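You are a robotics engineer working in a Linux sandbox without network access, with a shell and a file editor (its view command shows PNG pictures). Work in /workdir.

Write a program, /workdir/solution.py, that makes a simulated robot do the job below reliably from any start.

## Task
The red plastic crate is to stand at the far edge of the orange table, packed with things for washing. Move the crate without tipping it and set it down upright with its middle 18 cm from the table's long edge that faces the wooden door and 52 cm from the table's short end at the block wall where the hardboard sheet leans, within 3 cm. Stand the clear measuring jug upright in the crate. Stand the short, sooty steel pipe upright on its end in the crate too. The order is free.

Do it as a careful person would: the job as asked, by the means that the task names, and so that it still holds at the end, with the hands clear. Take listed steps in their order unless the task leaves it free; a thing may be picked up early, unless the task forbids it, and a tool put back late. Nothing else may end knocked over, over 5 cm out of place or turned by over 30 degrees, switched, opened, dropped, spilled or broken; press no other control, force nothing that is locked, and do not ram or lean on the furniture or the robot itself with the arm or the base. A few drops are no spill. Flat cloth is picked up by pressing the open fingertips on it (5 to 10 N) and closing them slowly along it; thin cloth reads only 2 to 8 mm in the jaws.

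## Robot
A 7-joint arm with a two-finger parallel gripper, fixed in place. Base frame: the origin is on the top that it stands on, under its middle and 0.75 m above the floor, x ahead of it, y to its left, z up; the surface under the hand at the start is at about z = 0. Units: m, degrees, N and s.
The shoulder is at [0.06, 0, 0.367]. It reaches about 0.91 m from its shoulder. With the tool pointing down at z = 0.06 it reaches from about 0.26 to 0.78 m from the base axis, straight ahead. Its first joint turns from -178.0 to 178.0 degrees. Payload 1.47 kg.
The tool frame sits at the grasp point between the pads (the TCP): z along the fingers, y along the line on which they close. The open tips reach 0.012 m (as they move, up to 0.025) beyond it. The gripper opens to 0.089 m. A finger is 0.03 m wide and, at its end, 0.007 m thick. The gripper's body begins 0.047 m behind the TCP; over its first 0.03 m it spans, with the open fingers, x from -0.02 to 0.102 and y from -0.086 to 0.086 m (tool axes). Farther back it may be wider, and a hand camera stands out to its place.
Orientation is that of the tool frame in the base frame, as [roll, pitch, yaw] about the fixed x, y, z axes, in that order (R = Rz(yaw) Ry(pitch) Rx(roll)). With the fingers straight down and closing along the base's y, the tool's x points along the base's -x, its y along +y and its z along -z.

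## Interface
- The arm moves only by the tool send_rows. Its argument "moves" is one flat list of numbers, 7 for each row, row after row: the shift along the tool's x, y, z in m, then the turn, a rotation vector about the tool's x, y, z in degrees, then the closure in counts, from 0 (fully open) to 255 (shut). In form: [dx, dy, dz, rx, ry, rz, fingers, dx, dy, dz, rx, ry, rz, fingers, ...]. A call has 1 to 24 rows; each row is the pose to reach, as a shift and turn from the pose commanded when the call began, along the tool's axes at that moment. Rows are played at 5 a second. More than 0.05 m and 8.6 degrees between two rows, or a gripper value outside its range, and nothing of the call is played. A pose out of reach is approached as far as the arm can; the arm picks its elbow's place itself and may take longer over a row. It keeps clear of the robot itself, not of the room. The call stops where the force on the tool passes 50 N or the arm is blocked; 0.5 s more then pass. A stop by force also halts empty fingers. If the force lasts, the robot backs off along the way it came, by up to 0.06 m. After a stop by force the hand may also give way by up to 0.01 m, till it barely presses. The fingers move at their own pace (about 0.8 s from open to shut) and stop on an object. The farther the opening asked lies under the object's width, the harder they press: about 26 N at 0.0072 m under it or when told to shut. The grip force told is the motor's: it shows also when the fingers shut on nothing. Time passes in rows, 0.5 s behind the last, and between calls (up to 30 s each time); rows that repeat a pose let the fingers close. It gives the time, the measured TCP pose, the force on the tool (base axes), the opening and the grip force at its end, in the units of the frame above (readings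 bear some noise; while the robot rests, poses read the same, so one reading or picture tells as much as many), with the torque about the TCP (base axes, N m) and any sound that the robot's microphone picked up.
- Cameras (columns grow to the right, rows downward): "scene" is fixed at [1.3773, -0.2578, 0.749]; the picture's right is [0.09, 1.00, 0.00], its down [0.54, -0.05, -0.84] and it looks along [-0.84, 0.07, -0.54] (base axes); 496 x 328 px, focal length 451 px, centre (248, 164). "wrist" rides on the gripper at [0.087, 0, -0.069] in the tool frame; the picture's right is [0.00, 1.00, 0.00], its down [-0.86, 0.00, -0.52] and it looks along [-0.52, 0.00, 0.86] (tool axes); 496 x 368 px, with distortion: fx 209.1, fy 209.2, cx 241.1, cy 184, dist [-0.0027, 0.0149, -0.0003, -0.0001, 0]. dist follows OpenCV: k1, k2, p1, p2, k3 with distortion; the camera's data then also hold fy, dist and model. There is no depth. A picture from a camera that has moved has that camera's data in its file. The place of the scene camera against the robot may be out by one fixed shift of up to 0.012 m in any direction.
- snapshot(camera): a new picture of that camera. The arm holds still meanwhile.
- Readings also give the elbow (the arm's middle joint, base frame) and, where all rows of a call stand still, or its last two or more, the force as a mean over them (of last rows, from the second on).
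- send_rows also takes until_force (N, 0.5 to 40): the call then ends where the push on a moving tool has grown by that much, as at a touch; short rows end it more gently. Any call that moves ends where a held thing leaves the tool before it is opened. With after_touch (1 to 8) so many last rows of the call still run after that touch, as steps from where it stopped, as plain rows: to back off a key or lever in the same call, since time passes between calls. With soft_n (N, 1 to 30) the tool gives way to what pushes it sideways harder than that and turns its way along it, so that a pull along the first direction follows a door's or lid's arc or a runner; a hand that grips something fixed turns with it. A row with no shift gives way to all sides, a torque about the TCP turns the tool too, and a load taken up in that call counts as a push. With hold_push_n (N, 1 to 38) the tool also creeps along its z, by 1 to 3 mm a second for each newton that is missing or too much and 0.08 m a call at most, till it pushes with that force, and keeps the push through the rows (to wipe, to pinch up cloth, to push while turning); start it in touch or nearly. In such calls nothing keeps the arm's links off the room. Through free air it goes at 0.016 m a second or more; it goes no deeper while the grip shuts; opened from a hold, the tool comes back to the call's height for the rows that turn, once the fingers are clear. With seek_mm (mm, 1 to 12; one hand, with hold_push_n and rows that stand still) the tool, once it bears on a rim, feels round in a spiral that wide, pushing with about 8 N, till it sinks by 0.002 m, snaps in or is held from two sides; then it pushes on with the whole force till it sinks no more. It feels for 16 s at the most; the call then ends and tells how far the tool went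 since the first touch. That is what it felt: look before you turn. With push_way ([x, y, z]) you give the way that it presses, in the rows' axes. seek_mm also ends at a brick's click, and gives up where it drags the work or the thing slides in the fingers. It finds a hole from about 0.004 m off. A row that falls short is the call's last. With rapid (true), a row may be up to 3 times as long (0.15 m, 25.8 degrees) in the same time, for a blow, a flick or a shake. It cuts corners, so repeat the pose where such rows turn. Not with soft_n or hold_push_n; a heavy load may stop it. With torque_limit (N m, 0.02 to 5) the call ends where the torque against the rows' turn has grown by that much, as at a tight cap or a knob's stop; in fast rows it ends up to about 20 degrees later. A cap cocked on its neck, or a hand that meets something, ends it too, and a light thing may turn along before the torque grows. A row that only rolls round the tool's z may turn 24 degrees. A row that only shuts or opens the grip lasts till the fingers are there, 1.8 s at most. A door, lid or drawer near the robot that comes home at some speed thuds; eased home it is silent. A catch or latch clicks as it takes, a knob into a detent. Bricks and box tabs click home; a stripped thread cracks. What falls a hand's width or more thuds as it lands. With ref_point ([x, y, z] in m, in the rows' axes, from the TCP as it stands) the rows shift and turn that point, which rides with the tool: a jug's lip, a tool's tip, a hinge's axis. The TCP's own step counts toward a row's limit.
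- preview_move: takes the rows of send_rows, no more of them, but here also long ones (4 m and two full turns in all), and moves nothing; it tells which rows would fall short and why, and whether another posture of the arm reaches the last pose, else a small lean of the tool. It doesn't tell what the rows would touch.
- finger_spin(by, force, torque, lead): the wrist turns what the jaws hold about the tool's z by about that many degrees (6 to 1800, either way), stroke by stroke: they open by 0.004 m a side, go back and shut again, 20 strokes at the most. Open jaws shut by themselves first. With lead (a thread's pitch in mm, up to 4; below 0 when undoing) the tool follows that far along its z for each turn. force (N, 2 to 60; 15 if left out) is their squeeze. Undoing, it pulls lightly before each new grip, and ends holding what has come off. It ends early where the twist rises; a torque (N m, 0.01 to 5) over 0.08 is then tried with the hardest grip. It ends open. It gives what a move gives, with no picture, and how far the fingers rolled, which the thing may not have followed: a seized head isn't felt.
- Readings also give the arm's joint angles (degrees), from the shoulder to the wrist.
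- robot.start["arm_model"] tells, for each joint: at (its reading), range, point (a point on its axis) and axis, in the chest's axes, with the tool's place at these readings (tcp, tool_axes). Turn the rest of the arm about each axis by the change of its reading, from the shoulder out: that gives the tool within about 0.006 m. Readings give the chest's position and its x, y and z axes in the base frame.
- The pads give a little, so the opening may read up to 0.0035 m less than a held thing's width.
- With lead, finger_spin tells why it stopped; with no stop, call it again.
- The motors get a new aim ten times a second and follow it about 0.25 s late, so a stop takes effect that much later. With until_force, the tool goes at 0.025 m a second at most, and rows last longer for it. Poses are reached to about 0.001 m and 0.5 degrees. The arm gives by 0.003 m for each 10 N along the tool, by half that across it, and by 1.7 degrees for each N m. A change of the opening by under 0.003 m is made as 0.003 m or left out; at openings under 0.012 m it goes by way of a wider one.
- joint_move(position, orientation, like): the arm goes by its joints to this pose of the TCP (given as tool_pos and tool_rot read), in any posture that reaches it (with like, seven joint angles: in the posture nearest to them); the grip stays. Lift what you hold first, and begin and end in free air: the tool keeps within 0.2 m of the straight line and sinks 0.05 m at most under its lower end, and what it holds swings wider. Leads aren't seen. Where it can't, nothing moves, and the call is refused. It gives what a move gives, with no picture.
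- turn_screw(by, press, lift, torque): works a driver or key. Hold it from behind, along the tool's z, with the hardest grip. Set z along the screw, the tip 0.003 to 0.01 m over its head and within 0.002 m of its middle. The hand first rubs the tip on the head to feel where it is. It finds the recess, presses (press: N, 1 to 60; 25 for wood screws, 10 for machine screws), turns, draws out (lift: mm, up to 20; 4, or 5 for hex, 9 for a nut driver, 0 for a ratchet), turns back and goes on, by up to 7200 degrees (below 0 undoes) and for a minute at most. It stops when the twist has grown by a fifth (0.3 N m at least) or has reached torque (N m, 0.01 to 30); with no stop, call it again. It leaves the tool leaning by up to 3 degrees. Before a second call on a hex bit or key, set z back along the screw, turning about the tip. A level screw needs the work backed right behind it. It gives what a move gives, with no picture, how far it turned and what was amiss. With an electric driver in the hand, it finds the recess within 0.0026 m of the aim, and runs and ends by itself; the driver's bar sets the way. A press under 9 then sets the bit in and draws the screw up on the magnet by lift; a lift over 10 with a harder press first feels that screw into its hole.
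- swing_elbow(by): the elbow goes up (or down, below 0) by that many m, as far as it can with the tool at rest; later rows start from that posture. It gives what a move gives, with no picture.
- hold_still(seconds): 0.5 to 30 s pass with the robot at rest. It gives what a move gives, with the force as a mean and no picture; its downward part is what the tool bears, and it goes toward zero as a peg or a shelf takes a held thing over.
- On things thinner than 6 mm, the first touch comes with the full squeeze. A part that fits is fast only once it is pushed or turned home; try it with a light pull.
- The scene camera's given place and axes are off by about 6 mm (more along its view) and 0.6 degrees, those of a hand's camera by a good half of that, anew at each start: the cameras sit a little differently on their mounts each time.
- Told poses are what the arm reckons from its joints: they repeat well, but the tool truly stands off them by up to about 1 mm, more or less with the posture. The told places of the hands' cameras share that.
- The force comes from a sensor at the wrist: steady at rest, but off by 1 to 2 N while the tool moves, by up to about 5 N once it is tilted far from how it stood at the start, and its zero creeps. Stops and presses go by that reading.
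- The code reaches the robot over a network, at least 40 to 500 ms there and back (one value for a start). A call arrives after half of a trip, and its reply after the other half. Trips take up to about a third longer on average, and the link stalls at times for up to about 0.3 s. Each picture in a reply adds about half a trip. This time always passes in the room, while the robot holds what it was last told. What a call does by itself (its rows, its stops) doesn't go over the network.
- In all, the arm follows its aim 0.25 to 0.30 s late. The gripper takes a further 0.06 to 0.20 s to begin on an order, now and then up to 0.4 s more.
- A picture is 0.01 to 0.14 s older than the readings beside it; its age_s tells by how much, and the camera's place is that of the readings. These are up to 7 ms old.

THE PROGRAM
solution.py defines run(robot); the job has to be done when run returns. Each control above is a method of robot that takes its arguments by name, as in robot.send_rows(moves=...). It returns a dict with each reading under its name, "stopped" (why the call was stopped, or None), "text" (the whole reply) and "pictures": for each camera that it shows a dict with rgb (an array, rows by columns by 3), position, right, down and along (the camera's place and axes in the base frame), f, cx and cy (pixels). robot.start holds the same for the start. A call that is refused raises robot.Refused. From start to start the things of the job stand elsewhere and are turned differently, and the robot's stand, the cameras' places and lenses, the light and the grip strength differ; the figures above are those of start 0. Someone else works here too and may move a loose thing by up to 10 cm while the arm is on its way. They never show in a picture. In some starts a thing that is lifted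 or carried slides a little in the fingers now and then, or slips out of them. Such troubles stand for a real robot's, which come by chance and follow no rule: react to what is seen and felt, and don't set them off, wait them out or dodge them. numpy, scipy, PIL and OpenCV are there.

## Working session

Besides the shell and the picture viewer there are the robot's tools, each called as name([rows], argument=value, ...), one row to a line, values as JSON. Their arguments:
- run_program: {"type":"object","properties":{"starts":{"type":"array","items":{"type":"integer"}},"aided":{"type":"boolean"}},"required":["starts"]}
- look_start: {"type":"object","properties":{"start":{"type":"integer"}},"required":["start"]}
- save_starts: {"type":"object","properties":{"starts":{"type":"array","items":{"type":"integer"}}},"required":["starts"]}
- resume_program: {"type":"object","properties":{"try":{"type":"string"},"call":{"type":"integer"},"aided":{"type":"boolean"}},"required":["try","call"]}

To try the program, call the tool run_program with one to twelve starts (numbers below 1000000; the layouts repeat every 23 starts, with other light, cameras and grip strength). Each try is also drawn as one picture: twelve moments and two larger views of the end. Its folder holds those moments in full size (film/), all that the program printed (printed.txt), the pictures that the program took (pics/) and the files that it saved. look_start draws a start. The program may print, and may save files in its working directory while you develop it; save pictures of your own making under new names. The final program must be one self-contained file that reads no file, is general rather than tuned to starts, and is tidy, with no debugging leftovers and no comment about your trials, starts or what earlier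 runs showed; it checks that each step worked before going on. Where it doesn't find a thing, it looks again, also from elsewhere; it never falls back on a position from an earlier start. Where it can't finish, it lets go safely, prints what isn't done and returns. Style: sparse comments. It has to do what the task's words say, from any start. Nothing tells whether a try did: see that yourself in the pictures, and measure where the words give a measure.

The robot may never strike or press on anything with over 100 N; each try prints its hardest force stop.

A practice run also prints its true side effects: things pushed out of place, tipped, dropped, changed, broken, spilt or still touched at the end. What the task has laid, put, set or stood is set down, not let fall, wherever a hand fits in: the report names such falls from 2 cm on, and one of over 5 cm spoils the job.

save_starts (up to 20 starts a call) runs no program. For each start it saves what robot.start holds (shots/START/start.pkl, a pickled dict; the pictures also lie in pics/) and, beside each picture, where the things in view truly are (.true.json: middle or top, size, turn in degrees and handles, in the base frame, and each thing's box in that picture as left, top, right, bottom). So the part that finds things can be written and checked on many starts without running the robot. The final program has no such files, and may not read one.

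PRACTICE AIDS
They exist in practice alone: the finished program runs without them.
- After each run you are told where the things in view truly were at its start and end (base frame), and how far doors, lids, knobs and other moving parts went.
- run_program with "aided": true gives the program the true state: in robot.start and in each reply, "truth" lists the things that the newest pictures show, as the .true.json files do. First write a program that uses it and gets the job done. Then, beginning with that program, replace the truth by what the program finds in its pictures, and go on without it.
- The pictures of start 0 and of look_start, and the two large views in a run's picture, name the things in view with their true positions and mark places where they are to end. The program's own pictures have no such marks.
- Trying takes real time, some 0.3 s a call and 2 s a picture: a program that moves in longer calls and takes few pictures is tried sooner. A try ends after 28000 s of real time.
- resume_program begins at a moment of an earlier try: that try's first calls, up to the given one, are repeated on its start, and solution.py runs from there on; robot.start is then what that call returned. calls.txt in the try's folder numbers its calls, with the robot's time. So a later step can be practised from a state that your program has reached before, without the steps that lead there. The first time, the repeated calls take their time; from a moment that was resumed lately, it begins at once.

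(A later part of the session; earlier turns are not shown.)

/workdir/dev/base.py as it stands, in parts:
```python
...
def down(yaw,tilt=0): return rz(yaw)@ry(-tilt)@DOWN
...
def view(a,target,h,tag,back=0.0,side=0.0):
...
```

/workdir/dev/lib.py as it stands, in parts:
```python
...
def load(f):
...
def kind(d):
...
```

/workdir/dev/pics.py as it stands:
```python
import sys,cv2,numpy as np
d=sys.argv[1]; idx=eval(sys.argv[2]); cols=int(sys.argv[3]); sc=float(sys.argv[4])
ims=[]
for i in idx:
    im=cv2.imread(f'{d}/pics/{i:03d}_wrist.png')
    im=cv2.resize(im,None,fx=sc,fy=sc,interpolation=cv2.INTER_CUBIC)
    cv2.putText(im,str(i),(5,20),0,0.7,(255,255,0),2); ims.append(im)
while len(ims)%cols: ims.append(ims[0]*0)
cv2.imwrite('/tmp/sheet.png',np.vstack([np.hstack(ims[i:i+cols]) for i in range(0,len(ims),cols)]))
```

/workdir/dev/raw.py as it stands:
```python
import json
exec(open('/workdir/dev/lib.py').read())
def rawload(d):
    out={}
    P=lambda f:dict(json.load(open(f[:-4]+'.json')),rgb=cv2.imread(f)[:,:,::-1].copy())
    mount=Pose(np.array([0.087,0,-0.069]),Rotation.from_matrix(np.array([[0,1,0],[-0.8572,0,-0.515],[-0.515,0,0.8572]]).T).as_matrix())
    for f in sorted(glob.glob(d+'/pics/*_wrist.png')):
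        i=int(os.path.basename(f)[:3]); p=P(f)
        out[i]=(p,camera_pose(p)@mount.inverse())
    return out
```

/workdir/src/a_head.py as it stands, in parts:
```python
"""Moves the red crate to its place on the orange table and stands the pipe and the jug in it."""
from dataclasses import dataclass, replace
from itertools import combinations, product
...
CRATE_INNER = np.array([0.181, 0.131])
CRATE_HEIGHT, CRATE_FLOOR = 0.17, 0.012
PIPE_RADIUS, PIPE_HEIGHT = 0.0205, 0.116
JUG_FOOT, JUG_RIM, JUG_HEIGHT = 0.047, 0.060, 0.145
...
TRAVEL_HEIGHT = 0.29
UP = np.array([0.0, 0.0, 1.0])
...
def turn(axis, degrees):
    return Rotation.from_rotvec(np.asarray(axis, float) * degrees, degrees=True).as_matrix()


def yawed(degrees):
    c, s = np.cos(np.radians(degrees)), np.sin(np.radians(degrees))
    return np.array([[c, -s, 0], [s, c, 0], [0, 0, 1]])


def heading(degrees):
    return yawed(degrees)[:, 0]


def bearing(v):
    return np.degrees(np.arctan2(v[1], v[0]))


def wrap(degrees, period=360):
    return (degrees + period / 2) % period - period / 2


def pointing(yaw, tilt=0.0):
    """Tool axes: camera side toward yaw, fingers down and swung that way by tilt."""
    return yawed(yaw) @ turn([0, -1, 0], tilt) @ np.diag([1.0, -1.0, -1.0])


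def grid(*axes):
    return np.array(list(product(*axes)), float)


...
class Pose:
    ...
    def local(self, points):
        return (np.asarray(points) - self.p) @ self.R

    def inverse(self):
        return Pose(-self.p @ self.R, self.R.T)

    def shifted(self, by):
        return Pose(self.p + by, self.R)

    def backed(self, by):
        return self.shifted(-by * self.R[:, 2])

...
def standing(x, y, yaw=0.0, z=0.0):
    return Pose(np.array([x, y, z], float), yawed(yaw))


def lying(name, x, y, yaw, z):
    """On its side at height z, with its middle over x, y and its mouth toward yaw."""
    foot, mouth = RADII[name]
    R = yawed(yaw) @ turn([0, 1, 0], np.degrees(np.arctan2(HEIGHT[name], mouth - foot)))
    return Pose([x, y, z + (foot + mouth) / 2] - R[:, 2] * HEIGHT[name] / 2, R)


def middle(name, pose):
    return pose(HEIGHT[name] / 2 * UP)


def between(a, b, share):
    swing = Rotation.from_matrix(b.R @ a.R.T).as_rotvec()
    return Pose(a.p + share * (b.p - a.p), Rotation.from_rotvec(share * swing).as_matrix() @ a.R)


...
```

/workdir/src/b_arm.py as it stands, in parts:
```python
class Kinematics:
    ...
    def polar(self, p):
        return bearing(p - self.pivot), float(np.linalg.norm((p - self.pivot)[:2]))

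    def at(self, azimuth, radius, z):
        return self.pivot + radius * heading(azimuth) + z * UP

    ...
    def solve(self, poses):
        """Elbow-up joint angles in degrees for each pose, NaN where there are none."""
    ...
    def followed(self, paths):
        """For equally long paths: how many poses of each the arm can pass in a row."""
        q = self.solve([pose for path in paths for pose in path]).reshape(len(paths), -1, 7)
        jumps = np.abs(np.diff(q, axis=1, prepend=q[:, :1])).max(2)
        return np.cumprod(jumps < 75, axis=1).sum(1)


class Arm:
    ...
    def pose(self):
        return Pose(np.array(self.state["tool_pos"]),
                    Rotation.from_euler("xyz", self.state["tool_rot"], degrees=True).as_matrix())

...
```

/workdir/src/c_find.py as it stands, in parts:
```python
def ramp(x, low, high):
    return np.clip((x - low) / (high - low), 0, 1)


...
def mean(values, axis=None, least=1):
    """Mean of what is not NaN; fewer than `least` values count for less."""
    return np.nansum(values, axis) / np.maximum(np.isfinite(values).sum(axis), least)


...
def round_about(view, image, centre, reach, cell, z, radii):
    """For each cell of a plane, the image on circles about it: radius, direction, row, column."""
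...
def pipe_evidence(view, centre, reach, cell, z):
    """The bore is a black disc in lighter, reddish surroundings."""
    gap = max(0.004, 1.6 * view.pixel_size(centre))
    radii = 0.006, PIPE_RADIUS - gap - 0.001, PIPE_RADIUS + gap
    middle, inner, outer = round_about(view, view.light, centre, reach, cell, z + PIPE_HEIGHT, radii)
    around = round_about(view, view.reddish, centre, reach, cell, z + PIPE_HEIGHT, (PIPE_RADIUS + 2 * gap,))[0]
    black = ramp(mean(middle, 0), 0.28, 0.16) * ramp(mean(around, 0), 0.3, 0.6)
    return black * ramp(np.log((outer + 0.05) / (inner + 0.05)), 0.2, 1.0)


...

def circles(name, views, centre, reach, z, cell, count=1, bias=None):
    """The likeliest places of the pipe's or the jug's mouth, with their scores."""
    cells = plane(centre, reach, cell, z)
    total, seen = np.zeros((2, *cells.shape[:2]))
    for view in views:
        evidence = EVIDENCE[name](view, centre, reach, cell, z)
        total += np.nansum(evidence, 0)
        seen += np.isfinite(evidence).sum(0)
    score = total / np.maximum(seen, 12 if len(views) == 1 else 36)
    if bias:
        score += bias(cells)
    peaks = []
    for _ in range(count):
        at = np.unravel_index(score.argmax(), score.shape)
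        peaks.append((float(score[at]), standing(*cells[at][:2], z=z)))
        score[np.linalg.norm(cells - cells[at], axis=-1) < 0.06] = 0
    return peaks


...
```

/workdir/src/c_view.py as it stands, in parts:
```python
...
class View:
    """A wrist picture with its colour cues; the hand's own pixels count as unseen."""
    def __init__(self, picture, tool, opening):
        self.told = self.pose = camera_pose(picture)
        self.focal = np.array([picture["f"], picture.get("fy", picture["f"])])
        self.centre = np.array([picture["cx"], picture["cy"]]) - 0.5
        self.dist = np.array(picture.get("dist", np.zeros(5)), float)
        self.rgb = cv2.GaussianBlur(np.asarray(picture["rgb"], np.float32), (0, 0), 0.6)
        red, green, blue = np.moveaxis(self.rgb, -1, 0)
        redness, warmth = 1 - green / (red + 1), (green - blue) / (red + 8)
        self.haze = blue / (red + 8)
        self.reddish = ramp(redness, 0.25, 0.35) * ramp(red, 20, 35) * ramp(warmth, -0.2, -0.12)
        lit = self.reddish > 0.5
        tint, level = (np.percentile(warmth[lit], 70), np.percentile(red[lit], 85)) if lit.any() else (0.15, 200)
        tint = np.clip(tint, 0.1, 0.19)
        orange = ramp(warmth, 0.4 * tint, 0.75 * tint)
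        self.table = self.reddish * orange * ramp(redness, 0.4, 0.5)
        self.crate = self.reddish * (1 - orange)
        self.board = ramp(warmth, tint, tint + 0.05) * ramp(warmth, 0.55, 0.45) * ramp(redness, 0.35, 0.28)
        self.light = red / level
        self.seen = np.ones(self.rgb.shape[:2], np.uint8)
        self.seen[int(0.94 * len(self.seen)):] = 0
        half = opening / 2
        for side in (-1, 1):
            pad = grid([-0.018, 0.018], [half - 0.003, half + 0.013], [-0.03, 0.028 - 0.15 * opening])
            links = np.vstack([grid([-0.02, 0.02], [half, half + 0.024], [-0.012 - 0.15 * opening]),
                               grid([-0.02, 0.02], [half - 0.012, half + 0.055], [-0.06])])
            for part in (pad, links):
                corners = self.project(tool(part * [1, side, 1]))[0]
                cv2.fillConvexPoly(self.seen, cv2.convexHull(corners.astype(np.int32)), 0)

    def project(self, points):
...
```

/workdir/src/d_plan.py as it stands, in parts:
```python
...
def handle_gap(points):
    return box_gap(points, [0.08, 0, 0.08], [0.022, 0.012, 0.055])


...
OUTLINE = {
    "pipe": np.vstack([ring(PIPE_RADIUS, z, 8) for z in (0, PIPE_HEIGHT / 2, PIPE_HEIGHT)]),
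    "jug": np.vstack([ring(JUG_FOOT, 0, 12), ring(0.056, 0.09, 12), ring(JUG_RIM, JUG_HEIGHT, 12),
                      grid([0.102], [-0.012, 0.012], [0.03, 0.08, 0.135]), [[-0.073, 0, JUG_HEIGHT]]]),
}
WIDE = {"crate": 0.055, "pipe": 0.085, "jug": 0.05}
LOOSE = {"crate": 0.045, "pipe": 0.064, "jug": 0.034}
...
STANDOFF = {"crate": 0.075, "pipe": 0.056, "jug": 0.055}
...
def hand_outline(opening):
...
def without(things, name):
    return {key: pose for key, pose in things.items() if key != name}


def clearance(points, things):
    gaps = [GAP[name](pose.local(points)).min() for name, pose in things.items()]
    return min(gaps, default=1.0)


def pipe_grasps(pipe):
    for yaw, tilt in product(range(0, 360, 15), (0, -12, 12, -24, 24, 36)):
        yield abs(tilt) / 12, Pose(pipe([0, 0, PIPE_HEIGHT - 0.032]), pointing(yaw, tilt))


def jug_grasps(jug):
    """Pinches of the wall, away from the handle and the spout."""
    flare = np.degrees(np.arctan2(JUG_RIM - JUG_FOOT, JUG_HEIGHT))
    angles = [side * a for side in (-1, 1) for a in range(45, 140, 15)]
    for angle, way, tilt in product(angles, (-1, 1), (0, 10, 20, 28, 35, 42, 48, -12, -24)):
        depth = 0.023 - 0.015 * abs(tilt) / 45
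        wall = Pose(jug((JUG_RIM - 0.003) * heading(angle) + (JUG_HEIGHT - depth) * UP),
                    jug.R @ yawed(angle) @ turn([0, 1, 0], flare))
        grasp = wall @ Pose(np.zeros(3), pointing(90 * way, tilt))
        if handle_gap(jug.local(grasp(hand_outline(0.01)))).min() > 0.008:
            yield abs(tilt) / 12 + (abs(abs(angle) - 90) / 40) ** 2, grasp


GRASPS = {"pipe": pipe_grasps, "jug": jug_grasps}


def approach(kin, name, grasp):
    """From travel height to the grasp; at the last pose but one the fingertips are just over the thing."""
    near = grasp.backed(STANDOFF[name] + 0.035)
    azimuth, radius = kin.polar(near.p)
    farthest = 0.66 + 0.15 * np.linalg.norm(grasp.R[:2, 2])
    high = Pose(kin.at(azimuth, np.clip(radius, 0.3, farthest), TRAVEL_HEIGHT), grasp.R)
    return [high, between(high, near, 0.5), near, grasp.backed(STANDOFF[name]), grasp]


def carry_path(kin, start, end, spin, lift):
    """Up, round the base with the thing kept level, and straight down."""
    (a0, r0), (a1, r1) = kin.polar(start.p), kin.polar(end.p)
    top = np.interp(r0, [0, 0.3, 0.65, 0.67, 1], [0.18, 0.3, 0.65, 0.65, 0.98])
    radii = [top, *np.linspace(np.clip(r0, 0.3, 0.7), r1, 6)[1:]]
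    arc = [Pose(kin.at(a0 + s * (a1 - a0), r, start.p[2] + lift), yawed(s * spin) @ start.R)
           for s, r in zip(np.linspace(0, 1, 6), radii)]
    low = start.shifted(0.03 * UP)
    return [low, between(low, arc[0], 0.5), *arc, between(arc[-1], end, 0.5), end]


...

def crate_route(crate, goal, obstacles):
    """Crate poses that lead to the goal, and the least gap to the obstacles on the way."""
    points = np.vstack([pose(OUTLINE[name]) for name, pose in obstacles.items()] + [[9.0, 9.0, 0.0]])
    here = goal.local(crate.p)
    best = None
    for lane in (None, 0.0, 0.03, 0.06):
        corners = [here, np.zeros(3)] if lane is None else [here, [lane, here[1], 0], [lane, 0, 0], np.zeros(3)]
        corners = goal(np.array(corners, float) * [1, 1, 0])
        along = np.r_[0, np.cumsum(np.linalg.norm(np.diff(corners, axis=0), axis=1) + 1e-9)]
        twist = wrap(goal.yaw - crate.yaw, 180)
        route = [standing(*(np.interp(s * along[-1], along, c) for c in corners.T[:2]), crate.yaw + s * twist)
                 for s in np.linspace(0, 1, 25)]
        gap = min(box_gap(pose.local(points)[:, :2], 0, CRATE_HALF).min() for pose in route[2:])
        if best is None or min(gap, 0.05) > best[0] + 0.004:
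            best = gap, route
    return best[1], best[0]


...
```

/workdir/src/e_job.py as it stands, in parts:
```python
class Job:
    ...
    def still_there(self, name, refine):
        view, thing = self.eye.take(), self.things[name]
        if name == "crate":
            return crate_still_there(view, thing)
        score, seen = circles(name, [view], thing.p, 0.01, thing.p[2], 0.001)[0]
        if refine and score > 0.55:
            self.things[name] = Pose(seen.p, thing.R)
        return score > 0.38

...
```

View /tmp/sheet.png

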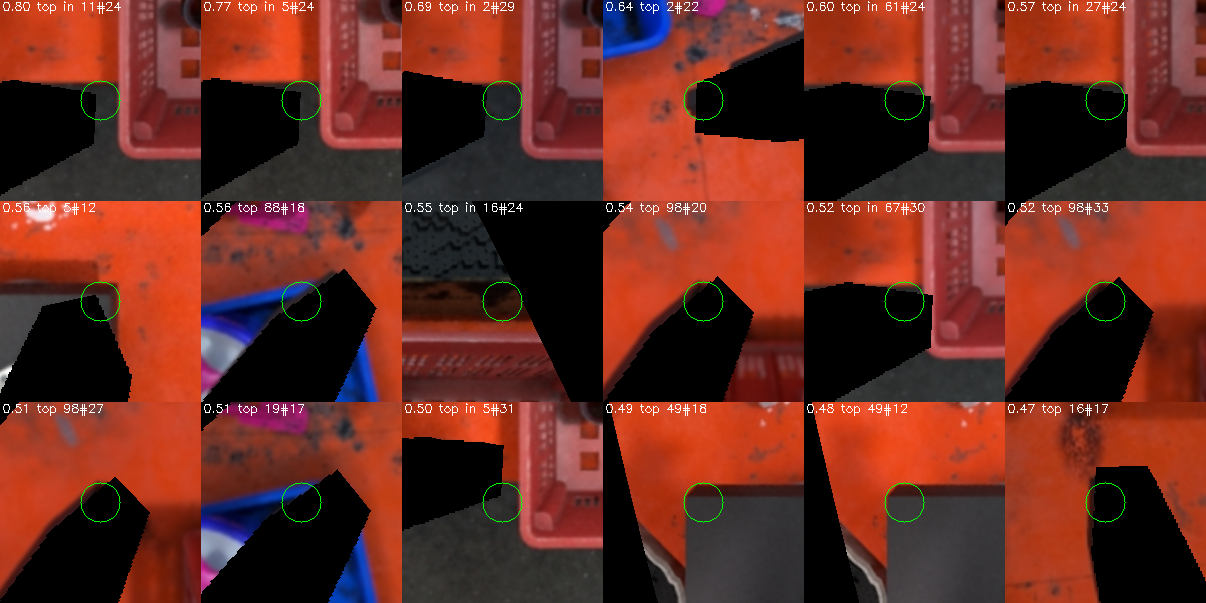

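```bash
cd /workdir; ls runs/016_start204/pics/*.png | sed 's/.*\///; s/_wrist.png//' | tr '\n' ' ' | cut -c1-400; python dev/pics.py runs/016_start204 "[97,99,113,115,117,120]" 3 1.0 2>&1 | tail -1; cat dev/lying_test.py
```

```text
000_scene.png 000 002 005 007 010 013 015 018 020 023 026 029 031 034 038 040 043 068 071 074 077 079 081 100 102 105 108 111 113 115 126 128 130 133 135 137 139 141 144 146 148 150 153 155 157 159 162 164 166 168 171 173 175 177 179 182 184 186 188 190 193 195 197 199 201 204 206 208 210 212 214 217 219 221 223 225 227 229 232 234 236 238 240 242 245 247 249 251 253 256 258 260 262 264 266 268 27

exec(open('dev/lib.py').read())
ims=[]
for f in sorted(glob.glob('runs/015*/log.pkl')):
    L,T=calibrated(f)
    for n in ('jug','pipe'):
        D=[d for d in L[1:] if d['T'][n] and d['T'][n].get('tilt',0)>20 and d['tag'].startswith('look_at<') and 'locate' not in d['tag'] and 'survey' not in d['tag']]
        if not D:
            d=[d for d in L[1:] if kind(d)==('top',n)][-1]; s,p=find_lying(n,[d['v']],tpose(d,n).p,0.2,0,0.004,range(0,360,6)); print('   none',n,round(s,2),end=''); continue
        t=D[1]['T'][n]; c=np.array(t['centre']); z=0.012*(np.abs(tpose(D[1],'crate').local(c))[:2]<CRATE_INNER).all()
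        V=[D[1]['v'],D[2]['v']]; t0=time.time()
        s0,p0=find_lying(n,[D[0]['v']],c+[.08,.06,0],0.2,z,0.004,range(0,360,6)); 
        s1,p1=find_lying(n,V,c+[.08,.06,0],0.2,z,0.004,range(0,360,6)); y=bearing(p1.R[:,2])
        s,p=find_lying(n,V,middle(n,p1),0.02,z,0.0015,np.arange(-9,10,1.5)+y)
        o=f"\n{f[5:17]} {n} far {s0:.2f}@{1000*distance(p0,p):.0f} {s1:.2f}@{1000*distance(p1,p):.0f} fine {s:.2f} {time.time()-t0:.1f}s"
        if n=='jug':
            p=with_handle(V,p); o+=f" centre {1000*p.local(c)-[14.5,0,72.5]} handle {1000*p.local(t['handles'][0])}"
        else: o+=f" centre {1000*p.local(c)-[0,0,58]}"
        print(o,end='')
        for d in (D[1],D[2],D[4]):
            u=d['v'].project(c)[0].astype(int); im=cv2.resize(bgr(d),None,fx=2,fy=2)
            for r,h in zip(RADII[n],(0,HEIGHT[n])): draw(im,d['v'],p(ring(r,h)),sc=2)
            if n=='jug': draw(im,d['v'],p(np.array([[.092,0,.045],[.092,0,.115]])),sc=2)
            ims.append(cv2.copyMakeBorder(im,150,150,150,150,0)[2*u[1]:2*u[1]+300,2*u[0]:2*u[0]+300])
sheet(ims,'dev/v.png',6,0.8)
```

```bash
cd /workdir; python dev/pics.py runs/016_start204 "[115,126,128,130]" 2 1.5
```

```text
(no output)
```

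View /tmp/sheet.png

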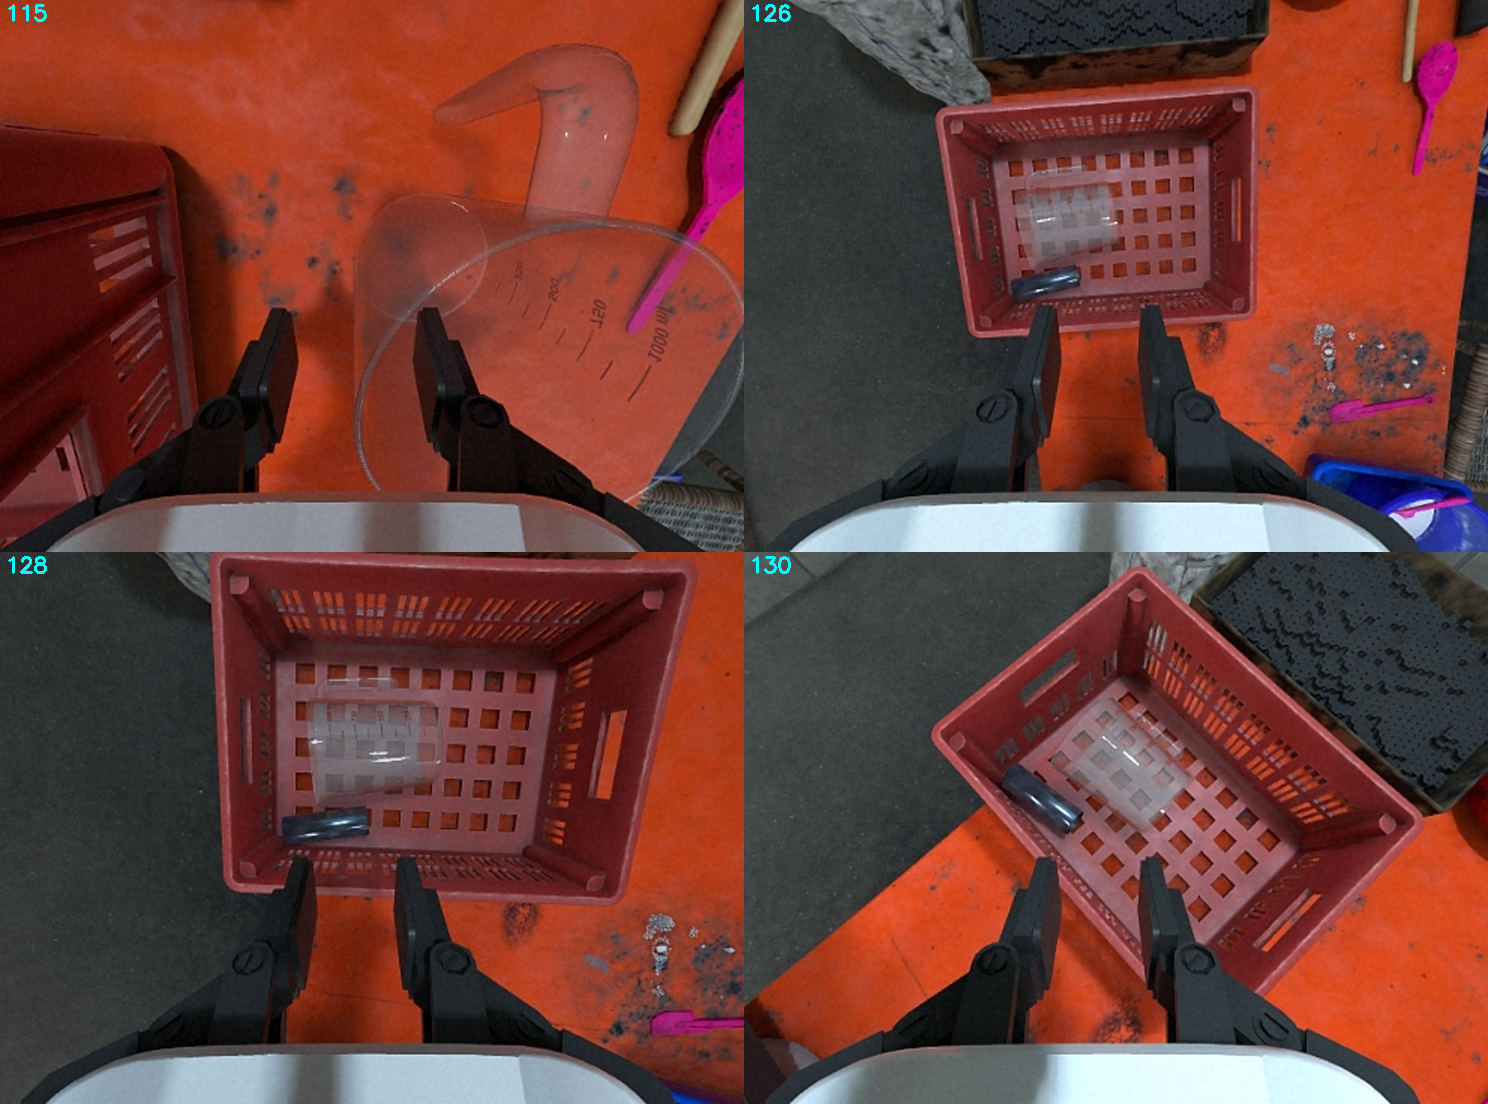

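```bash
cd /workdir; cp -r src src_v1_backup; cat > /tmp/t.py <<'EOF'
exec(open('/workdir/dev/raw.py').read())
for s in (200,204,201,202,203,205,206,207):
    R=rawload(f'runs/016_start{s}'); k=sorted(R)[3]; p,tool=R[k]
    im=p['rgb'].astype(int); h=len(im); v=View(p,tool,0.089)
    col=im[:,int(p['cx'])-30:int(p['cx'])+30].mean(1)
    y=h-1
    grey=(np.abs(col[:,0]-col[:,2])<45)
    for _ in range(80):
        if not grey[y]: break
        y-=1
    print(s,p['f'],p['cy'],h,y,round((y-p['cy'])/p['f'],3))
EOF
python /tmp/t.py
```

```text
200 209.1 184.0 368 356 0.823
204 209.1 184.0 368 327 0.684
201 209.1 184.0 368 329 0.693
202 209.1 184.0 368 321 0.655
203 209.1 184.0 368 353 0.808
205 209.1 184.0 368 361 0.846
206 209.1 184.0 368 348 0.784
207 209.1 184.0 368 350 0.794
```

```bash
cd /workdir; cat > /tmp/t.py <<'EOF'
exec(open('/workdir/dev/lib.py').read())
for f in sorted(glob.glob('runs/01[345]*/log.pkl'))[::2]:
    L,T=load(f); d=[d for d in L[1:] if kind(d)==('top','jug')][0]; p=d['pic']; v=d['v']; tool=Pose(d['p'],d['R'])
    im=p['rgb'].astype(int); h=len(im); col=im[:,int(p['cx'])-10:int(p['cx'])+10].mean(1); y=h-1
    grey=(np.abs(col[:,0]-col[:,2])<45)
    for _ in range(80):
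        if not grey[y]: break
        y-=1
    m=tool.inverse()@v.told; ray=m.R@[0,(y-p['cy'])/p['f'],1]; hit=m.p+ray*(-0.047-m.p[2])/ray[2]
    print(f[5:17],y,m.p.round(4),m.R[:,2].round(2),hit.round(4),v.project(tool([0.02,0,-0.047]))[0].round(),v.project(tool([0.0375,0,-0.069]))[0].round())
EOF
python /tmp/t.py
```

```text
013_start46/ 367 [ 0.085 -0.    -0.069] [-0.52  0.    0.86] [ 0.017 -0.    -0.047] [241. 362.] [243. 564.]
013_start49/ 367 [ 0.086  0.    -0.068] [-0.52 -0.    0.85] [ 0.019  0.    -0.047] [239. 366.] [237. 573.]
013_start52/ 355 [ 0.086  0.    -0.069] [-0.52 -0.    0.86] [ 0.024  0.    -0.047] [240. 362.] [240. 557.]
013_start58/ 367 [ 0.086  0.    -0.069] [-0.52 -0.    0.85] [ 0.017  0.    -0.047] [240. 363.] [239. 561.]
013_start61/ 326 [ 0.087 -0.    -0.069] [-0.52 -0.    0.85] [ 0.039 -0.    -0.047] [241. 365.] [241. 567.]
013_start66/ 363 [ 0.086 -0.    -0.069] [-0.52 -0.    0.86] [ 0.021 -0.    -0.047] [242. 365.] [244. 569.]
014_start47/ 334 [ 0.087 -0.    -0.069] [-0.52  0.    0.86] [ 0.035 -0.    -0.047] [240. 364.] [240. 561.]
014_start80/ 367 [ 0.087  0.    -0.068] [-0.52 -0.    0.86] [ 0.02   0.    -0.047] [240. 367.] [240. 574.]
014_start88/ 347 [ 0.087  0.    -0.068] [-0.52  0.    0.86] [ 0.031  0.    -0.047] [239. 367.] [238. 572.]
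015_start104 351 [ 0.086 -0.    -0.069] [-0.52 -0.    0.86] [ 0.027 -0.    -0.047] [241. 363.] [242. 560.]
015_start107 343 [ 0.087 -0.    -0.068] [-0.52 -0.    0.86] [ 0.033 -0.    -0.047] [241. 366.] [242. 571.]
015_start95/ 367 [ 0.087  0.001 -0.067] [-0.52  0.    0.85] [ 0.023  0.001 -0.047] [238. 372.] [235. 594.]
015_start98/ 367 [ 0.086  0.    -0.068] [-0.52  0.    0.86] [ 0.019  0.    -0.047] [240. 366.] [239. 573.]
```

```bash
cd /workdir; python - <<'EOF'
import re
def sub(f,a,b):
    s=open(f).read(); assert s.count(a)==1,(f,a,s.count(a)); open(f,'w').write(s.replace(a,b))
sub('src/c_view.py','int(0.94 * len','int(0.87 * len')
sub('src/c_find.py','''    middle, inner, outer = round_about(view, view.light''','''    bore, inner, outer = round_about(view, view.light''')
sub('src/c_find.py','ramp(mean(middle, 0), 0.28, 0.16)','ramp(mean(bore, 0), 0.4, 0.25)')
sub('src/c_find.py','''def circles(name, views, centre, reach, z, cell, count=1, bias=None):
    """The likeliest places of the pipe's or the jug's mouth, with their scores."""''','''def circles(name, views, centre, reach, z, cell, count=1, bias=None, least=20):
    """The likeliest places of a mouth, with their scores; these shrink where under `least` points of it show."""''')
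sub('src/c_find.py','12 if len(views) == 1 else 36','least * min(len(views), 2)')
sub('src/e_job.py','thing.p[2], 0.001)[0]\n        if refine','thing.p[2], 0.001, least=12)[0]\n        if refine')
sub('src/a_head.py','import dataclass, replace','import dataclass')
s=open('src/d_plan.py').read()
a=s.index('def pipe_grasps'); b=s.index('def crate_route')
s=s[:a]+'''def pipe_grasps(pipe):
    if pipe.upright:
        for yaw, tilt in product(range(0, 360, 15), (0, -12, 12, -24, 24, 36)):
            yield abs(tilt) / 12, pipe @ Pose((PIPE_HEIGHT - 0.032) * UP, pointing(yaw, tilt))
    else:
        for end, yaw, tilt in product((pipe, pipe @ END_FOR_END), range(0, 360, 15), (45, 60, 75, 90, -75, -90)):
            for depth in (0.03, 0.058):
                yield abs(tilt) / 12, end @ Pose((PIPE_HEIGHT - depth) * UP, pointing(yaw, tilt)).backed(0.011)


def jug_grasps(jug):
    """Pinches of the wall, away from the handle and the spout."""
    flare = np.degrees(np.arctan2(JUG_RIM - JUG_FOOT, JUG_HEIGHT))
    angles = [side * a for side in (-1, 1) for a in range(45, 140, 15)]
    tilts = (0, 10, 20, 28, 35, 42, 48, -12, -24) if jug.upright else (30, 40, 50, 60, 70, -30, -40, -50, -60, -70)
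    for angle, way, tilt in product(angles, (-1, 1), tilts):
        depth = np.interp(abs(tilt), [0, 48, 70], [0.023, 0.007, -0.006])
        wall = jug @ Pose((JUG_RIM - 0.003) * heading(angle) + (JUG_HEIGHT - depth) * UP,
                          yawed(angle) @ turn([0, 1, 0], flare))
        grasp = wall @ Pose(np.zeros(3), pointing(90 * way, tilt))
        if handle_gap(jug.local(grasp(hand_outline(0.01)))).min() > 0.008:
            yield abs(tilt) / 12 + (abs(abs(angle) - 90) / 40) ** 2, grasp


GRASPS = {"jug": jug_grasps, "pipe": pipe_grasps}
END_FOR_END = Pose(PIPE_HEIGHT * UP, turn([1, 0, 0], 180))


def in_hand(grasp, thing):
    """The thing's pose in the tool's frame; of a pipe's ends, the one toward the hand is the top."""
    held = grasp.inverse() @ thing
    return held if held.R[2, 2] < 0.01 else held @ END_FOR_END


def in_crate(crate, point):
    return bool((np.abs(crate.local(point)[:2]) < CRATE_INNER).all())


def opening_for(name, thing):
    return WIDE[name] if thing.upright else LOOSE[name]


def approach(kin, name, grasp):
    """From travel height to the grasp; at the last pose but one the fingertips are just over the thing."""
    near = grasp.backed(STANDOFF[name] + 0.035)
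    azimuth, radius = kin.polar(near.p)
    farthest = 0.66 + 0.15 * np.linalg.norm(grasp.R[:2, 2])
    high = Pose(kin.at(azimuth, np.clip(radius, 0.3, farthest), TRAVEL_HEIGHT), grasp.R)
    return [high, between(high, near, 0.5), near, grasp.backed(STANDOFF[name]), grasp]


def carry_path(kin, start, end, spin, height):
    """Up, round the base with the thing upright or being righted, and straight down."""
    (a0, r0), (a1, r1) = kin.polar(start.p), kin.polar(end.p)
    top = np.interp(r0, [0, 0.3, 0.65, 0.67, 1], [0.18, 0.3, 0.65, 0.65, 0.98])
    radii = [top, *np.linspace(np.clip(r0, 0.3, 0.7), r1, 6)[1:]]
    righted = Pose(start.p, yawed(-spin) @ end.R)
    arc = [Pose(kin.at(a0 + s * (a1 - a0), r, height), yawed(s * spin) @ between(start, righted, s).R)
           for s, r in zip(np.linspace(0, 1, 6), radii)]
    low = start.shifted(0.03 * UP)
    return [low, between(low, arc[0], 0.5), *arc, between(arc[-1], end, 0.5), end]


def crate_spots(crate):
    return crate(grid([-0.11, -0.09, -0.07, 0.07, 0.09, 0.11], np.linspace(-0.075, 0.075, 7), [CRATE_FLOOR]))


def plan_placing(kin, name, held, grasp, spots, others):
    """The path of the tool that stands a gripped thing on one of the spots."""
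    thing, hand = grasp @ held, hand_outline(LOOSE[name])
    shape = np.vstack([held(OUTLINE[name]), hand])
    yaw = bearing(thing.R[:, 0] + np.cross(thing.R[:, 1], UP))
    options = []
    for spot in spots:
        swing = kin.polar(spot)[0] - kin.polar(grasp.p)[0]
        aside = min(abs(others["crate"].local(spot)[0]), 0.11)
        for extra in range(-180, 181, 20):
            end = Pose(spot, yawed(yaw + swing + extra)) @ held.inverse()
            room = clearance(end(np.vstack([shape, hand - 0.06 * UP])), others)
            if room > 0.008 and end(hand)[:, 2].min() > spot[2] + 0.01:
                cost = -min(room, 0.035) * 150 + abs(extra) / 150 + 3 * kin.polar(end.p)[1] - 5 * aside
                options.append((cost, end, swing + extra, end.p[2] - spot[2] + CRATE_HEIGHT + 0.04))
    options.sort(key=lambda option: option[0])
    for first in range(0, min(len(options), 240), 40):
        paths = [carry_path(kin, grasp, *option[1:]) + [option[1].backed(0.06)] for option in options[first:first + 40]]
        for path, count in zip(paths, kin.followed([[grasp] + path for path in paths])):
            if count > len(path) and all(clearance(pose(shape), others) > 0.008 for pose in path[2:-1]):
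                return path[:-1]
    return None


def plan_grasps(kin, name, things, free_spots):
    """Grasps in reach, each with a path into the crate or, to right a lying thing, to a free spot; the best first."""
    thing, others = things[name], without(things, name)
    hand, options = hand_outline(opening_for(name, thing)), []
    ground = CRATE_FLOOR * in_crate(things["crate"], middle(name, thing))
    for cost, grasp in GRASPS[name](thing):
        path = approach(kin, name, grasp)
        room = min(clearance(pose(hand), others) for pose in path)
        if (room > 0.005 and clearance(grasp(hand[16:]), {name: thing}) > 0.004
                and grasp(hand)[:, 2].min() > ground + 0.002 and grasp.R[2, 2] < -0.4):
            twist = abs(wrap(grasp.yaw - kin.polar(grasp.p)[0]))
            options.append((cost - 100 * min(room, 0.03) + twist / 200, path + [grasp.shifted(0.03 * UP)]))
    options.sort(key=lambda option: option[0])
    paths = [path for _, path in options]
    reached = [path[-2] for path, count in zip(paths, kin.followed(paths) if paths else []) if count == len(path)]
    for spots, grasp in product([crate_spots(things["crate"]), free_spots], reached[:25]):
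        placing = plan_placing(kin, name, in_hand(grasp, thing), grasp, spots, others)
        if placing:
            yield grasp, placing


'''+s[b:]
open('src/d_plan.py','w').write(s)
EOF
cat dev/plan_test.py
```

```text
import sys,json,pickle,time
exec(''.join(open(f'src/{n}.py').read() for n in ['a_head','b_arm','d_plan']))
for s in (eval(sys.argv[1]) if len(sys.argv)>1 else range(23)):
    d=pickle.load(open(f'shots/{s}/start.pkl','rb')); T={}
    for cam in ['scene','wrist']:
        for t in json.load(open(f'shots/{s}/pics/000_{cam}.true.json'))['things']: T[t['name']]=t
    g=lambda n:standing(*T[n]['centre'][:2],T[n]['yaw'])
    things=dict(crate=g('plastic crate'),jug=g('measuring jug'),pipe=g('steel pipe mould'))
    st=T['bare back strip']; goal=standing(*st['top'][:2],st['yaw'])@standing(0.33,-0.04,90)
    kin=Kinematics(d); t0=time.time()
    route,gap=crate_route(things['crate'],goal,{k:v for k,v in things.items() if k!='crate'})
    o=plan_crate_grasps(kin,route,things)
    out=f'{s} gap {gap:.3f} counts {[c for _,c in o]}'
    things['crate']=goal
    for n in ['pipe','jug']:
        gr=next(plan_grasps(kin,n,things),None)
        if gr is None: out+=f' {n} NONE'; continue
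        oth={k:v for k,v in things.items() if k!=n}
        path=plan_placing(kin,n,things[n],gr,oth)
        new=path[-1]@(gr.inverse()@things[n])
        out+=f' | {n} r {kin.polar(things[n].p)[1]:.2f} tilt {np.degrees(np.arcsin(gr.R[2,0])):.0f} j7 {wrap(gr.yaw-kin.polar(gr.p)[0]):.0f} ang {bearing(things[n].local(gr.p)):.0f} -> {goal.local(new.p)[:2].round(3)} room {clearance(new(OUTLINE[n]),oth):.3f}'
        things[n]=new
    print(out,f'{time.time()-t0:.1f}s',flush=True)
```

```bash
cd /workdir; cat > dev/mc_lying.py <<'EOF'
import sys,json,pickle,time,collections
exec(''.join(open(f'src/{n}.py').read() for n in ['a_head','b_arm','d_plan']))
def layout(s):
    d=pickle.load(open(f'shots/{s}/start.pkl','rb')); T={}
    for cam in ['scene','wrist']:
        for t in json.load(open(f'shots/{s}/pics/000_{cam}.true.json'))['things']: T[t['name']]=t
    g=lambda n:standing(*T[n]['centre'][:2],T[n]['yaw'])
    things=dict(crate=g('plastic crate'),jug=g('measuring jug')@standing(-0.0145,0),pipe=g('steel pipe mould'))
    st=T['bare back strip']; goal=standing(*st['top'][:2],st['yaw'])@standing(0.33,-0.04,90)
    return Kinematics(d),things,goal
def free_for(first,goal):
    return np.vstack([first['crate'](grid([-0.12,0,0.12],[-0.07,0.07],[0])),first['jug'].p,first['pipe'].p])
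if __name__=='__main__':
  name,where,N=sys.argv[1],sys.argv[2],int(sys.argv[3]); rng=np.random.default_rng(1); C=collections.Counter(); tt=[]
  for it in range(N):
    kin,first,goal=layout(it%23); things=dict(first,crate=goal)
    if name=='pipe': things['jug']=goal@standing(rng.choice([-0.1,0.1]),-0.0,rng.uniform(0,360),CRATE_FLOOR)
    for _ in range(3000):
        if where=='crate': p=goal([*(rng.uniform(-1,1,2)*CRATE_INNER),CRATE_FLOOR])
        else:
            s=rng.uniform(0,1); p=first[name].p*(1-s)+goal.p*s+[*rng.normal(0,0.07,2),0]
            t=goal.local(p)
            if in_crate(goal,p) or t[1]<-0.13 or kin.polar(p)[1]<0.27: continue
        th=lying(name,*p[:2],rng.uniform(0,360),p[2])
        if name=='jug': th=th@standing(0,0,rng.choice([-65,65]))
        if clearance(th(OUTLINE[name]),without(things,name))>0: break
    things[name]=th; t0=time.time()
    r=next(plan_grasps(kin,name,things,free_for(first,goal)),None); tt.append(time.time()-t0)
    if r is None: key='none'
    else:
        g,path=r; key=('crate' if in_crate(goal,path[-1].p) else 'table')+' %d'%round(np.degrees(np.arccos(-path[-1].R[2,2]))/10)
    C[key]+=1
  print(name,where,sorted(C.items()),'time',np.round(np.percentile(tt,[50,100]),1))
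EOF
(timeout 550 python dev/mc_lying.py jug table 46; timeout 250 python dev/mc_lying.py jug crate 46) & (timeout 300 python dev/mc_lying.py pipe table 46; timeout 270 python dev/mc_lying.py pipe crate 46); wait
```

```text
jug table [('crate 3', 11), ('crate 5', 3), ('crate 6', 1), ('crate 7', 2), ('none', 28), ('table 3', 1)] time [0.3 0.6]
jug crate [('crate 3', 3), ('crate 4', 3), ('crate 5', 4), ('crate 6', 3), ('crate 7', 3), ('none', 30)] time [0.2 0.5]
pipe table [('none', 12), ('table 6', 25), ('table 8', 7), ('table 9', 2)] time [1.9 4.2]
pipe crate [('none', 40), ('table 6', 1), ('table 8', 4), ('table 9', 1)] time [0.3 2.1]
```

```bash
cd /workdir; cat > dev/mc2.py <<'EOF'
exec(open('dev/mc_lying.py').read().split("if __name__")[0])
def sample(name,where,it,rng):
    kin,first,goal=layout(it%23); things=dict(first,crate=goal)
    if name=='pipe': things['jug']=goal@standing(rng.choice([-0.1,0.1]),-0.0,rng.uniform(0,360),CRATE_FLOOR)
    for _ in range(3000):
        if where=='crate': p=goal([*(rng.uniform(-1,1,2)*CRATE_INNER),CRATE_FLOOR])
        else:
            s=rng.uniform(0,1); p=first[name].p*(1-s)+goal.p*s+[*rng.normal(0,0.07,2),0]
            t=goal.local(p)
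            if in_crate(goal,p) or t[1]<-0.13 or kin.polar(p)[1]<0.27: continue
        th=lying(name,*p[:2],rng.uniform(0,360),p[2])
        if name=='jug': th=th@standing(0,0,rng.choice([-65,65]))
        if clearance(th(OUTLINE[name]),without(things,name))>0: break
    things[name]=th
    return kin,first,goal,things
if __name__=='__main__':
  name,where,N=sys.argv[1],sys.argv[2],int(sys.argv[3]); rng=np.random.default_rng(1)
  for it in range(N):
    kin,first,goal,things=sample(name,where,it,rng); thing=things[name]; others=without(things,name); hand=hand_outline(opening_for(name,thing))
    G=[g for _,g in GRASPS[name](thing)]; n=[len(G)]; ground=CRATE_FLOOR*(where=='crate')
    for f in (lambda g:g.R[2,2]<-0.4, lambda g:g(hand)[:,2].min()>ground+0.002, lambda g:clearance(g(hand[16:]),{name:thing})>0.004, lambda g:clearance(g(hand),others)>0.005, lambda g:min(clearance(p(hand),others) for p in approach(kin,name,g))>0.005, lambda g:np.isfinite(kin.solve([g])[0,0]), lambda g:kin.followed([approach(kin,name,g)])[0]==5):
        G=[g for g in G if f(g)]; n.append(len(G))
    r=next(plan_grasps(kin,name,things,free_for(first,goal)),None)
    az,rad=kin.polar(middle(name,thing))
    print(it,n,'r %.2f mouth %.0f'%(rad,wrap(bearing(thing.R[:,2])-az)),'OK' if r else '-')
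EOF
python dev/mc2.py jug table 23; python dev/mc2.py pipe crate 12
```

```text
0 [244, 62, 42, 42, 26, 26, 20, 16] r 0.71 mouth 154 OK
1 [244, 62, 42, 42, 42, 42, 0, 0] r 0.79 mouth 58 -
2 [244, 62, 42, 42, 32, 30, 0, 0] r 0.82 mouth 60 -
3 [244, 62, 42, 42, 42, 42, 0, 0] r 0.79 mouth 12 -
4 [244, 62, 42, 42, 42, 42, 13, 13] r 0.74 mouth -80 OK
5 [244, 62, 42, 42, 0, 0, 0, 0] r 0.65 mouth 113 -
6 [244, 62, 42, 42, 42, 42, 0, 0] r 0.77 mouth -75 -
7 [244, 62, 42, 42, 0, 0, 0, 0] r 0.29 mouth 39 -
8 [244, 62, 42, 42, 25, 23, 23, 23] r 0.27 mouth 122 OK
9 [244, 62, 42, 42, 16, 9, 0, 0] r 0.90 mouth 88 -
10 [244, 62, 42, 42, 42, 42, 0, 0] r 0.83 mouth -86 -
11 [244, 62, 42, 42, 23, 23, 0, 0] r 0.77 mouth 81 -
12 [244, 62, 42, 42, 42, 42, 0, 0] r 0.81 mouth 61 -
13 [244, 62, 42, 42, 31, 29, 15, 14] r 0.77 mouth 176 OK
14 [244, 62, 42, 42, 14, 8, 2, 2] r 0.78 mouth 98 OK
15 [244, 62, 42, 42, 42, 42, 0, 0] r 0.93 mouth -140 -
16 [244, 62, 42, 42, 42, 37, 3, 0] r 0.30 mouth 140 -
17 [244, 62, 42, 42, 36, 34, 20, 17] r 0.86 mouth -157 OK
18 [244, 62, 42, 42, 13, 13, 10, 8] r 0.75 mouth 162 OK
19 [244, 62, 42, 42, 0, 0, 0, 0] r 0.32 mouth 77 -
20 [244, 62, 42, 42, 15, 15, 10, 9] r 0.73 mouth 172 OK
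21 [244, 62, 42, 42, 42, 42, 0, 0] r 0.78 mouth 34 -
22 [244, 62, 42, 42, 42, 42, 0, 0] r 0.79 mouth -62 -
0 [576, 208, 20, 20, 2, 0, 0, 0] r 0.74 mouth -74 -
1 [576, 208, 20, 20, 0, 0, 0, 0] r 0.78 mouth -79 -
2 [576, 208, 20, 20, 0, 0, 0, 0] r 0.66 mouth 60 -
3 [576, 208, 20, 20, 0, 0, 0, 0] r 0.82 mouth -85 -
4 [576, 208, 20, 20, 0, 0, 0, 0] r 0.83 mouth -177 -
5 [576, 208, 20, 20, 0, 0, 0, 0] r 0.68 mouth -77 -
6 [576, 208, 20, 20, 0, 0, 0, 0] r 0.76 mouth 6 -
7 [576, 208, 20, 20, 0, 0, 0, 0] r 0.71 mouth -166 -
8 [576, 208, 20, 20, 0, 0, 0, 0] r 0.64 mouth -42 -
9 [576, 208, 20, 20, 0, 0, 0, 0] r 0.67 mouth 136 -
10 [576, 208, 20, 20, 7, 7, 7, 6] r 0.66 mouth 74 -
11 [576, 208, 20, 20, 7, 7, 7, 6] r 0.70 mouth 79 -
```

```bash
cd /workdir; grep -l "did not\|slipped" runs/01[1-6]*/printed.txt | xargs grep -H "did not\|slipped" | cut -c6-; sed -n 96,153p runs/016_start207/calls.txt | awk '{printf "%s %s %s; ",$1,$2,substr($4,1,4)}'
```

```text
013_start47/printed.txt:Setback: the crate slipped
013_start47/printed.txt:Setback: the jug did not get into the crate
013_start47/printed.txt:Setback: the jug did not get into the crate
013_start66/printed.txt:Setback: the crate slipped
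015_start98/printed.txt:the crate slipped
015_start98/printed.txt:the crate slipped
016_start204/printed.txt:Setback: the jug did not get into the crate
016_start206/printed.txt:Setback: the pipe did not come up
016_start207/printed.txt:Setback: the crate slipped
016_start207/printed.txt:Setback: the jug did not get into the crate
96 195.6 hold; 97 201.2 send; 98 204.3 send; 99 211.7 send; 100 216.3 send; 101 217.7 send; 102 220.0 send; 103 221.8 send; 104 223.3 send; 105 224.9 join; 106 225.2 snap; 107 227.2 join; 108 227.5 snap; 109 229.4 join; 110 229.7 snap; 111 232.6 join; 112 234.6 send; 113 234.8 snap; 114 238.8 send; 115 239.1 snap; 116 241.6 send; 117 241.8 snap; 118 244.9 send; 119 245.2 snap; 120 246.9 send; 121 248.6 send; 122 250.9 join; 123 251.2 snap; 124 253.0 join; 125 253.3 snap; 126 255.2 join; 127 255.4 snap; 128 258.4 join; 129 260.2 send; 130 260.4 snap; 131 264.5 send; 132 264.7 snap; 133 267.0 send; 134 267.3 snap; 135 270.4 send; 136 270.6 snap; 137 273.0 hold; 138 275.6 send; 139 277.1 send; 140 279.4 hold; 141 284.5 send; 142 287.7 send; 143 292.2 send; 144 293.4 send; 145 295.8 send; 146 297.6 send; 147 298.9 send; 148 301.5 join; 149 301.8 snap; 150 304.4 join; 151 304.6 snap; 152 306.1 join; 153 306.4 snap; 
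```

```bash
cd /workdir; python - <<'EOF'
def sub(f,a,b):
    s=open(f).read(); assert s.count(a)==1,(f,a,s.count(a)); open(f,'w').write(s.replace(a,b))
sub('src/d_plan.py','''        for end, yaw, tilt in product((pipe, pipe @ END_FOR_END), range(0, 360, 15), (45, 60, 75, 90, -75, -90)):
            for depth in (0.03, 0.058):
                yield abs(tilt) / 12, end @ Pose((PIPE_HEIGHT - depth) * UP, pointing(yaw, tilt)).backed(0.011)
''','''        for end, yaw, tilt in product((pipe, pipe @ END_FOR_END), (0, 180), (40, 50, 60, 70, 80, 90, -70, -80, -90)):
            for depth in (0.02, 0.04, 0.06):
                yield abs(tilt) / 12, (end @ Pose((PIPE_HEIGHT - depth) * UP, pointing(yaw, tilt))).shifted(0.011 * UP)
''')
EOF
cat > dev/mc3.py <<'EOF'
exec(open('dev/mc2.py').read().split("if __name__")[0])
rng=np.random.default_rng(2); C=collections.Counter()
for it in range(69):
    kin,first,goal,things=sample('jug','crate',it,rng); things['pipe']=first['pipe']; th=things['jug']
    ok=lambda t:next(plan_grasps(kin,'jug',dict(things,jug=t),free_for(first,goal)),None) is not None
    a=ok(th); back=-th.R[:,2]*[1,1,0]; t=th
    for _ in range(50):
        if clearance(t.shifted(0.005*back)(OUTLINE['jug']),{'crate':goal})<0.003: break
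        t=t.shifted(0.005*back)
    b=a or ok(t); az=kin.polar(th.p)[0]
    c=b or ok(Pose(th.p+goal.p*[1,1,0]-middle('jug',th)*[1,1,0]+0.04*back,th.R))
    C[(a,b,c)]+=1
    if not b: print(it%23,'%.0f'%wrap(bearing(th.R[:,2])-az),c,end='; ')
print(C)
EOF
timeout 500 python dev/mc3.py & (timeout 280 python dev/mc_lying.py pipe table 46; timeout 270 python dev/mc_lying.py pipe crate 46); wait
```

```text
pipe table [('crate 6', 2), ('none', 9), ('table 6', 23), ('table 7', 7), ('table 8', 3), ('table 9', 2)] time [2.5 3.6]
pipe crate [('none', 33), ('table 6', 1), ('table 7', 4), ('table 8', 6), ('table 9', 2)] time [0.1 3. ]Traceback (most recent call last):
  File "/workdir/dev/mc3.py", line 1, in <module>
    exec(open('dev/mc2.py').read().split("if __name__")[0])
    ~~~~^^^^^^^^^^^^^^^^^^^^^^^^^^^^^^^^^^^^^^^^^^^^^^^^^^^
  File "<string>", line 1
    exec(open('dev/mc_lying.py').read().split("
                                              ^
SyntaxError: unterminated string literal (detected at line 1)
```

```bash
cd /workdir; sed -i 's/(40, 50, 60, 70, 80, 90, -70, -80, -90)/(-40, -50, -60, -75, -90, 60, 75, 90)/' src/d_plan.py; sed -i 's/split("if __name__")/split("\\nif __name__")/' dev/mc3.py
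timeout 500 python dev/mc3.py & (timeout 280 python dev/mc_lying.py pipe table 46; timeout 270 python dev/mc_lying.py pipe crate 46); wait
```

```text
1 -7 False; 3 -98 False; 5 -15 False; 6 11 False; 7 -57 False; 9 10 False; 13 -14 False; 20 3 False; 21 -66 False; 1 168 True; 2 56 False; 3 -13 False; 14 66 False; 20 83 True; 21 -178 True; 0 -2 False; 1 -166 True; 3 0 False; 4 -106 False; 12 2 False; 13 -79 True; 15 48 False; 17 26 False; 18 -0 False; 20 -51 False; 22 -155 True; Counter({(True, True, True): 25, (False, False, False): 20, (False, True, True): 18, (False, False, True): 6})
pipe table [('crate 4', 13), ('crate 6', 1), ('none', 8), ('table 5', 2), ('table 6', 12), ('table 8', 7), ('table 9', 3)] time [0.6 5. ]
pipe crate [('none', 34), ('table 6', 4), ('table 8', 5), ('table 9', 3)] time [0.1 3.2]
```

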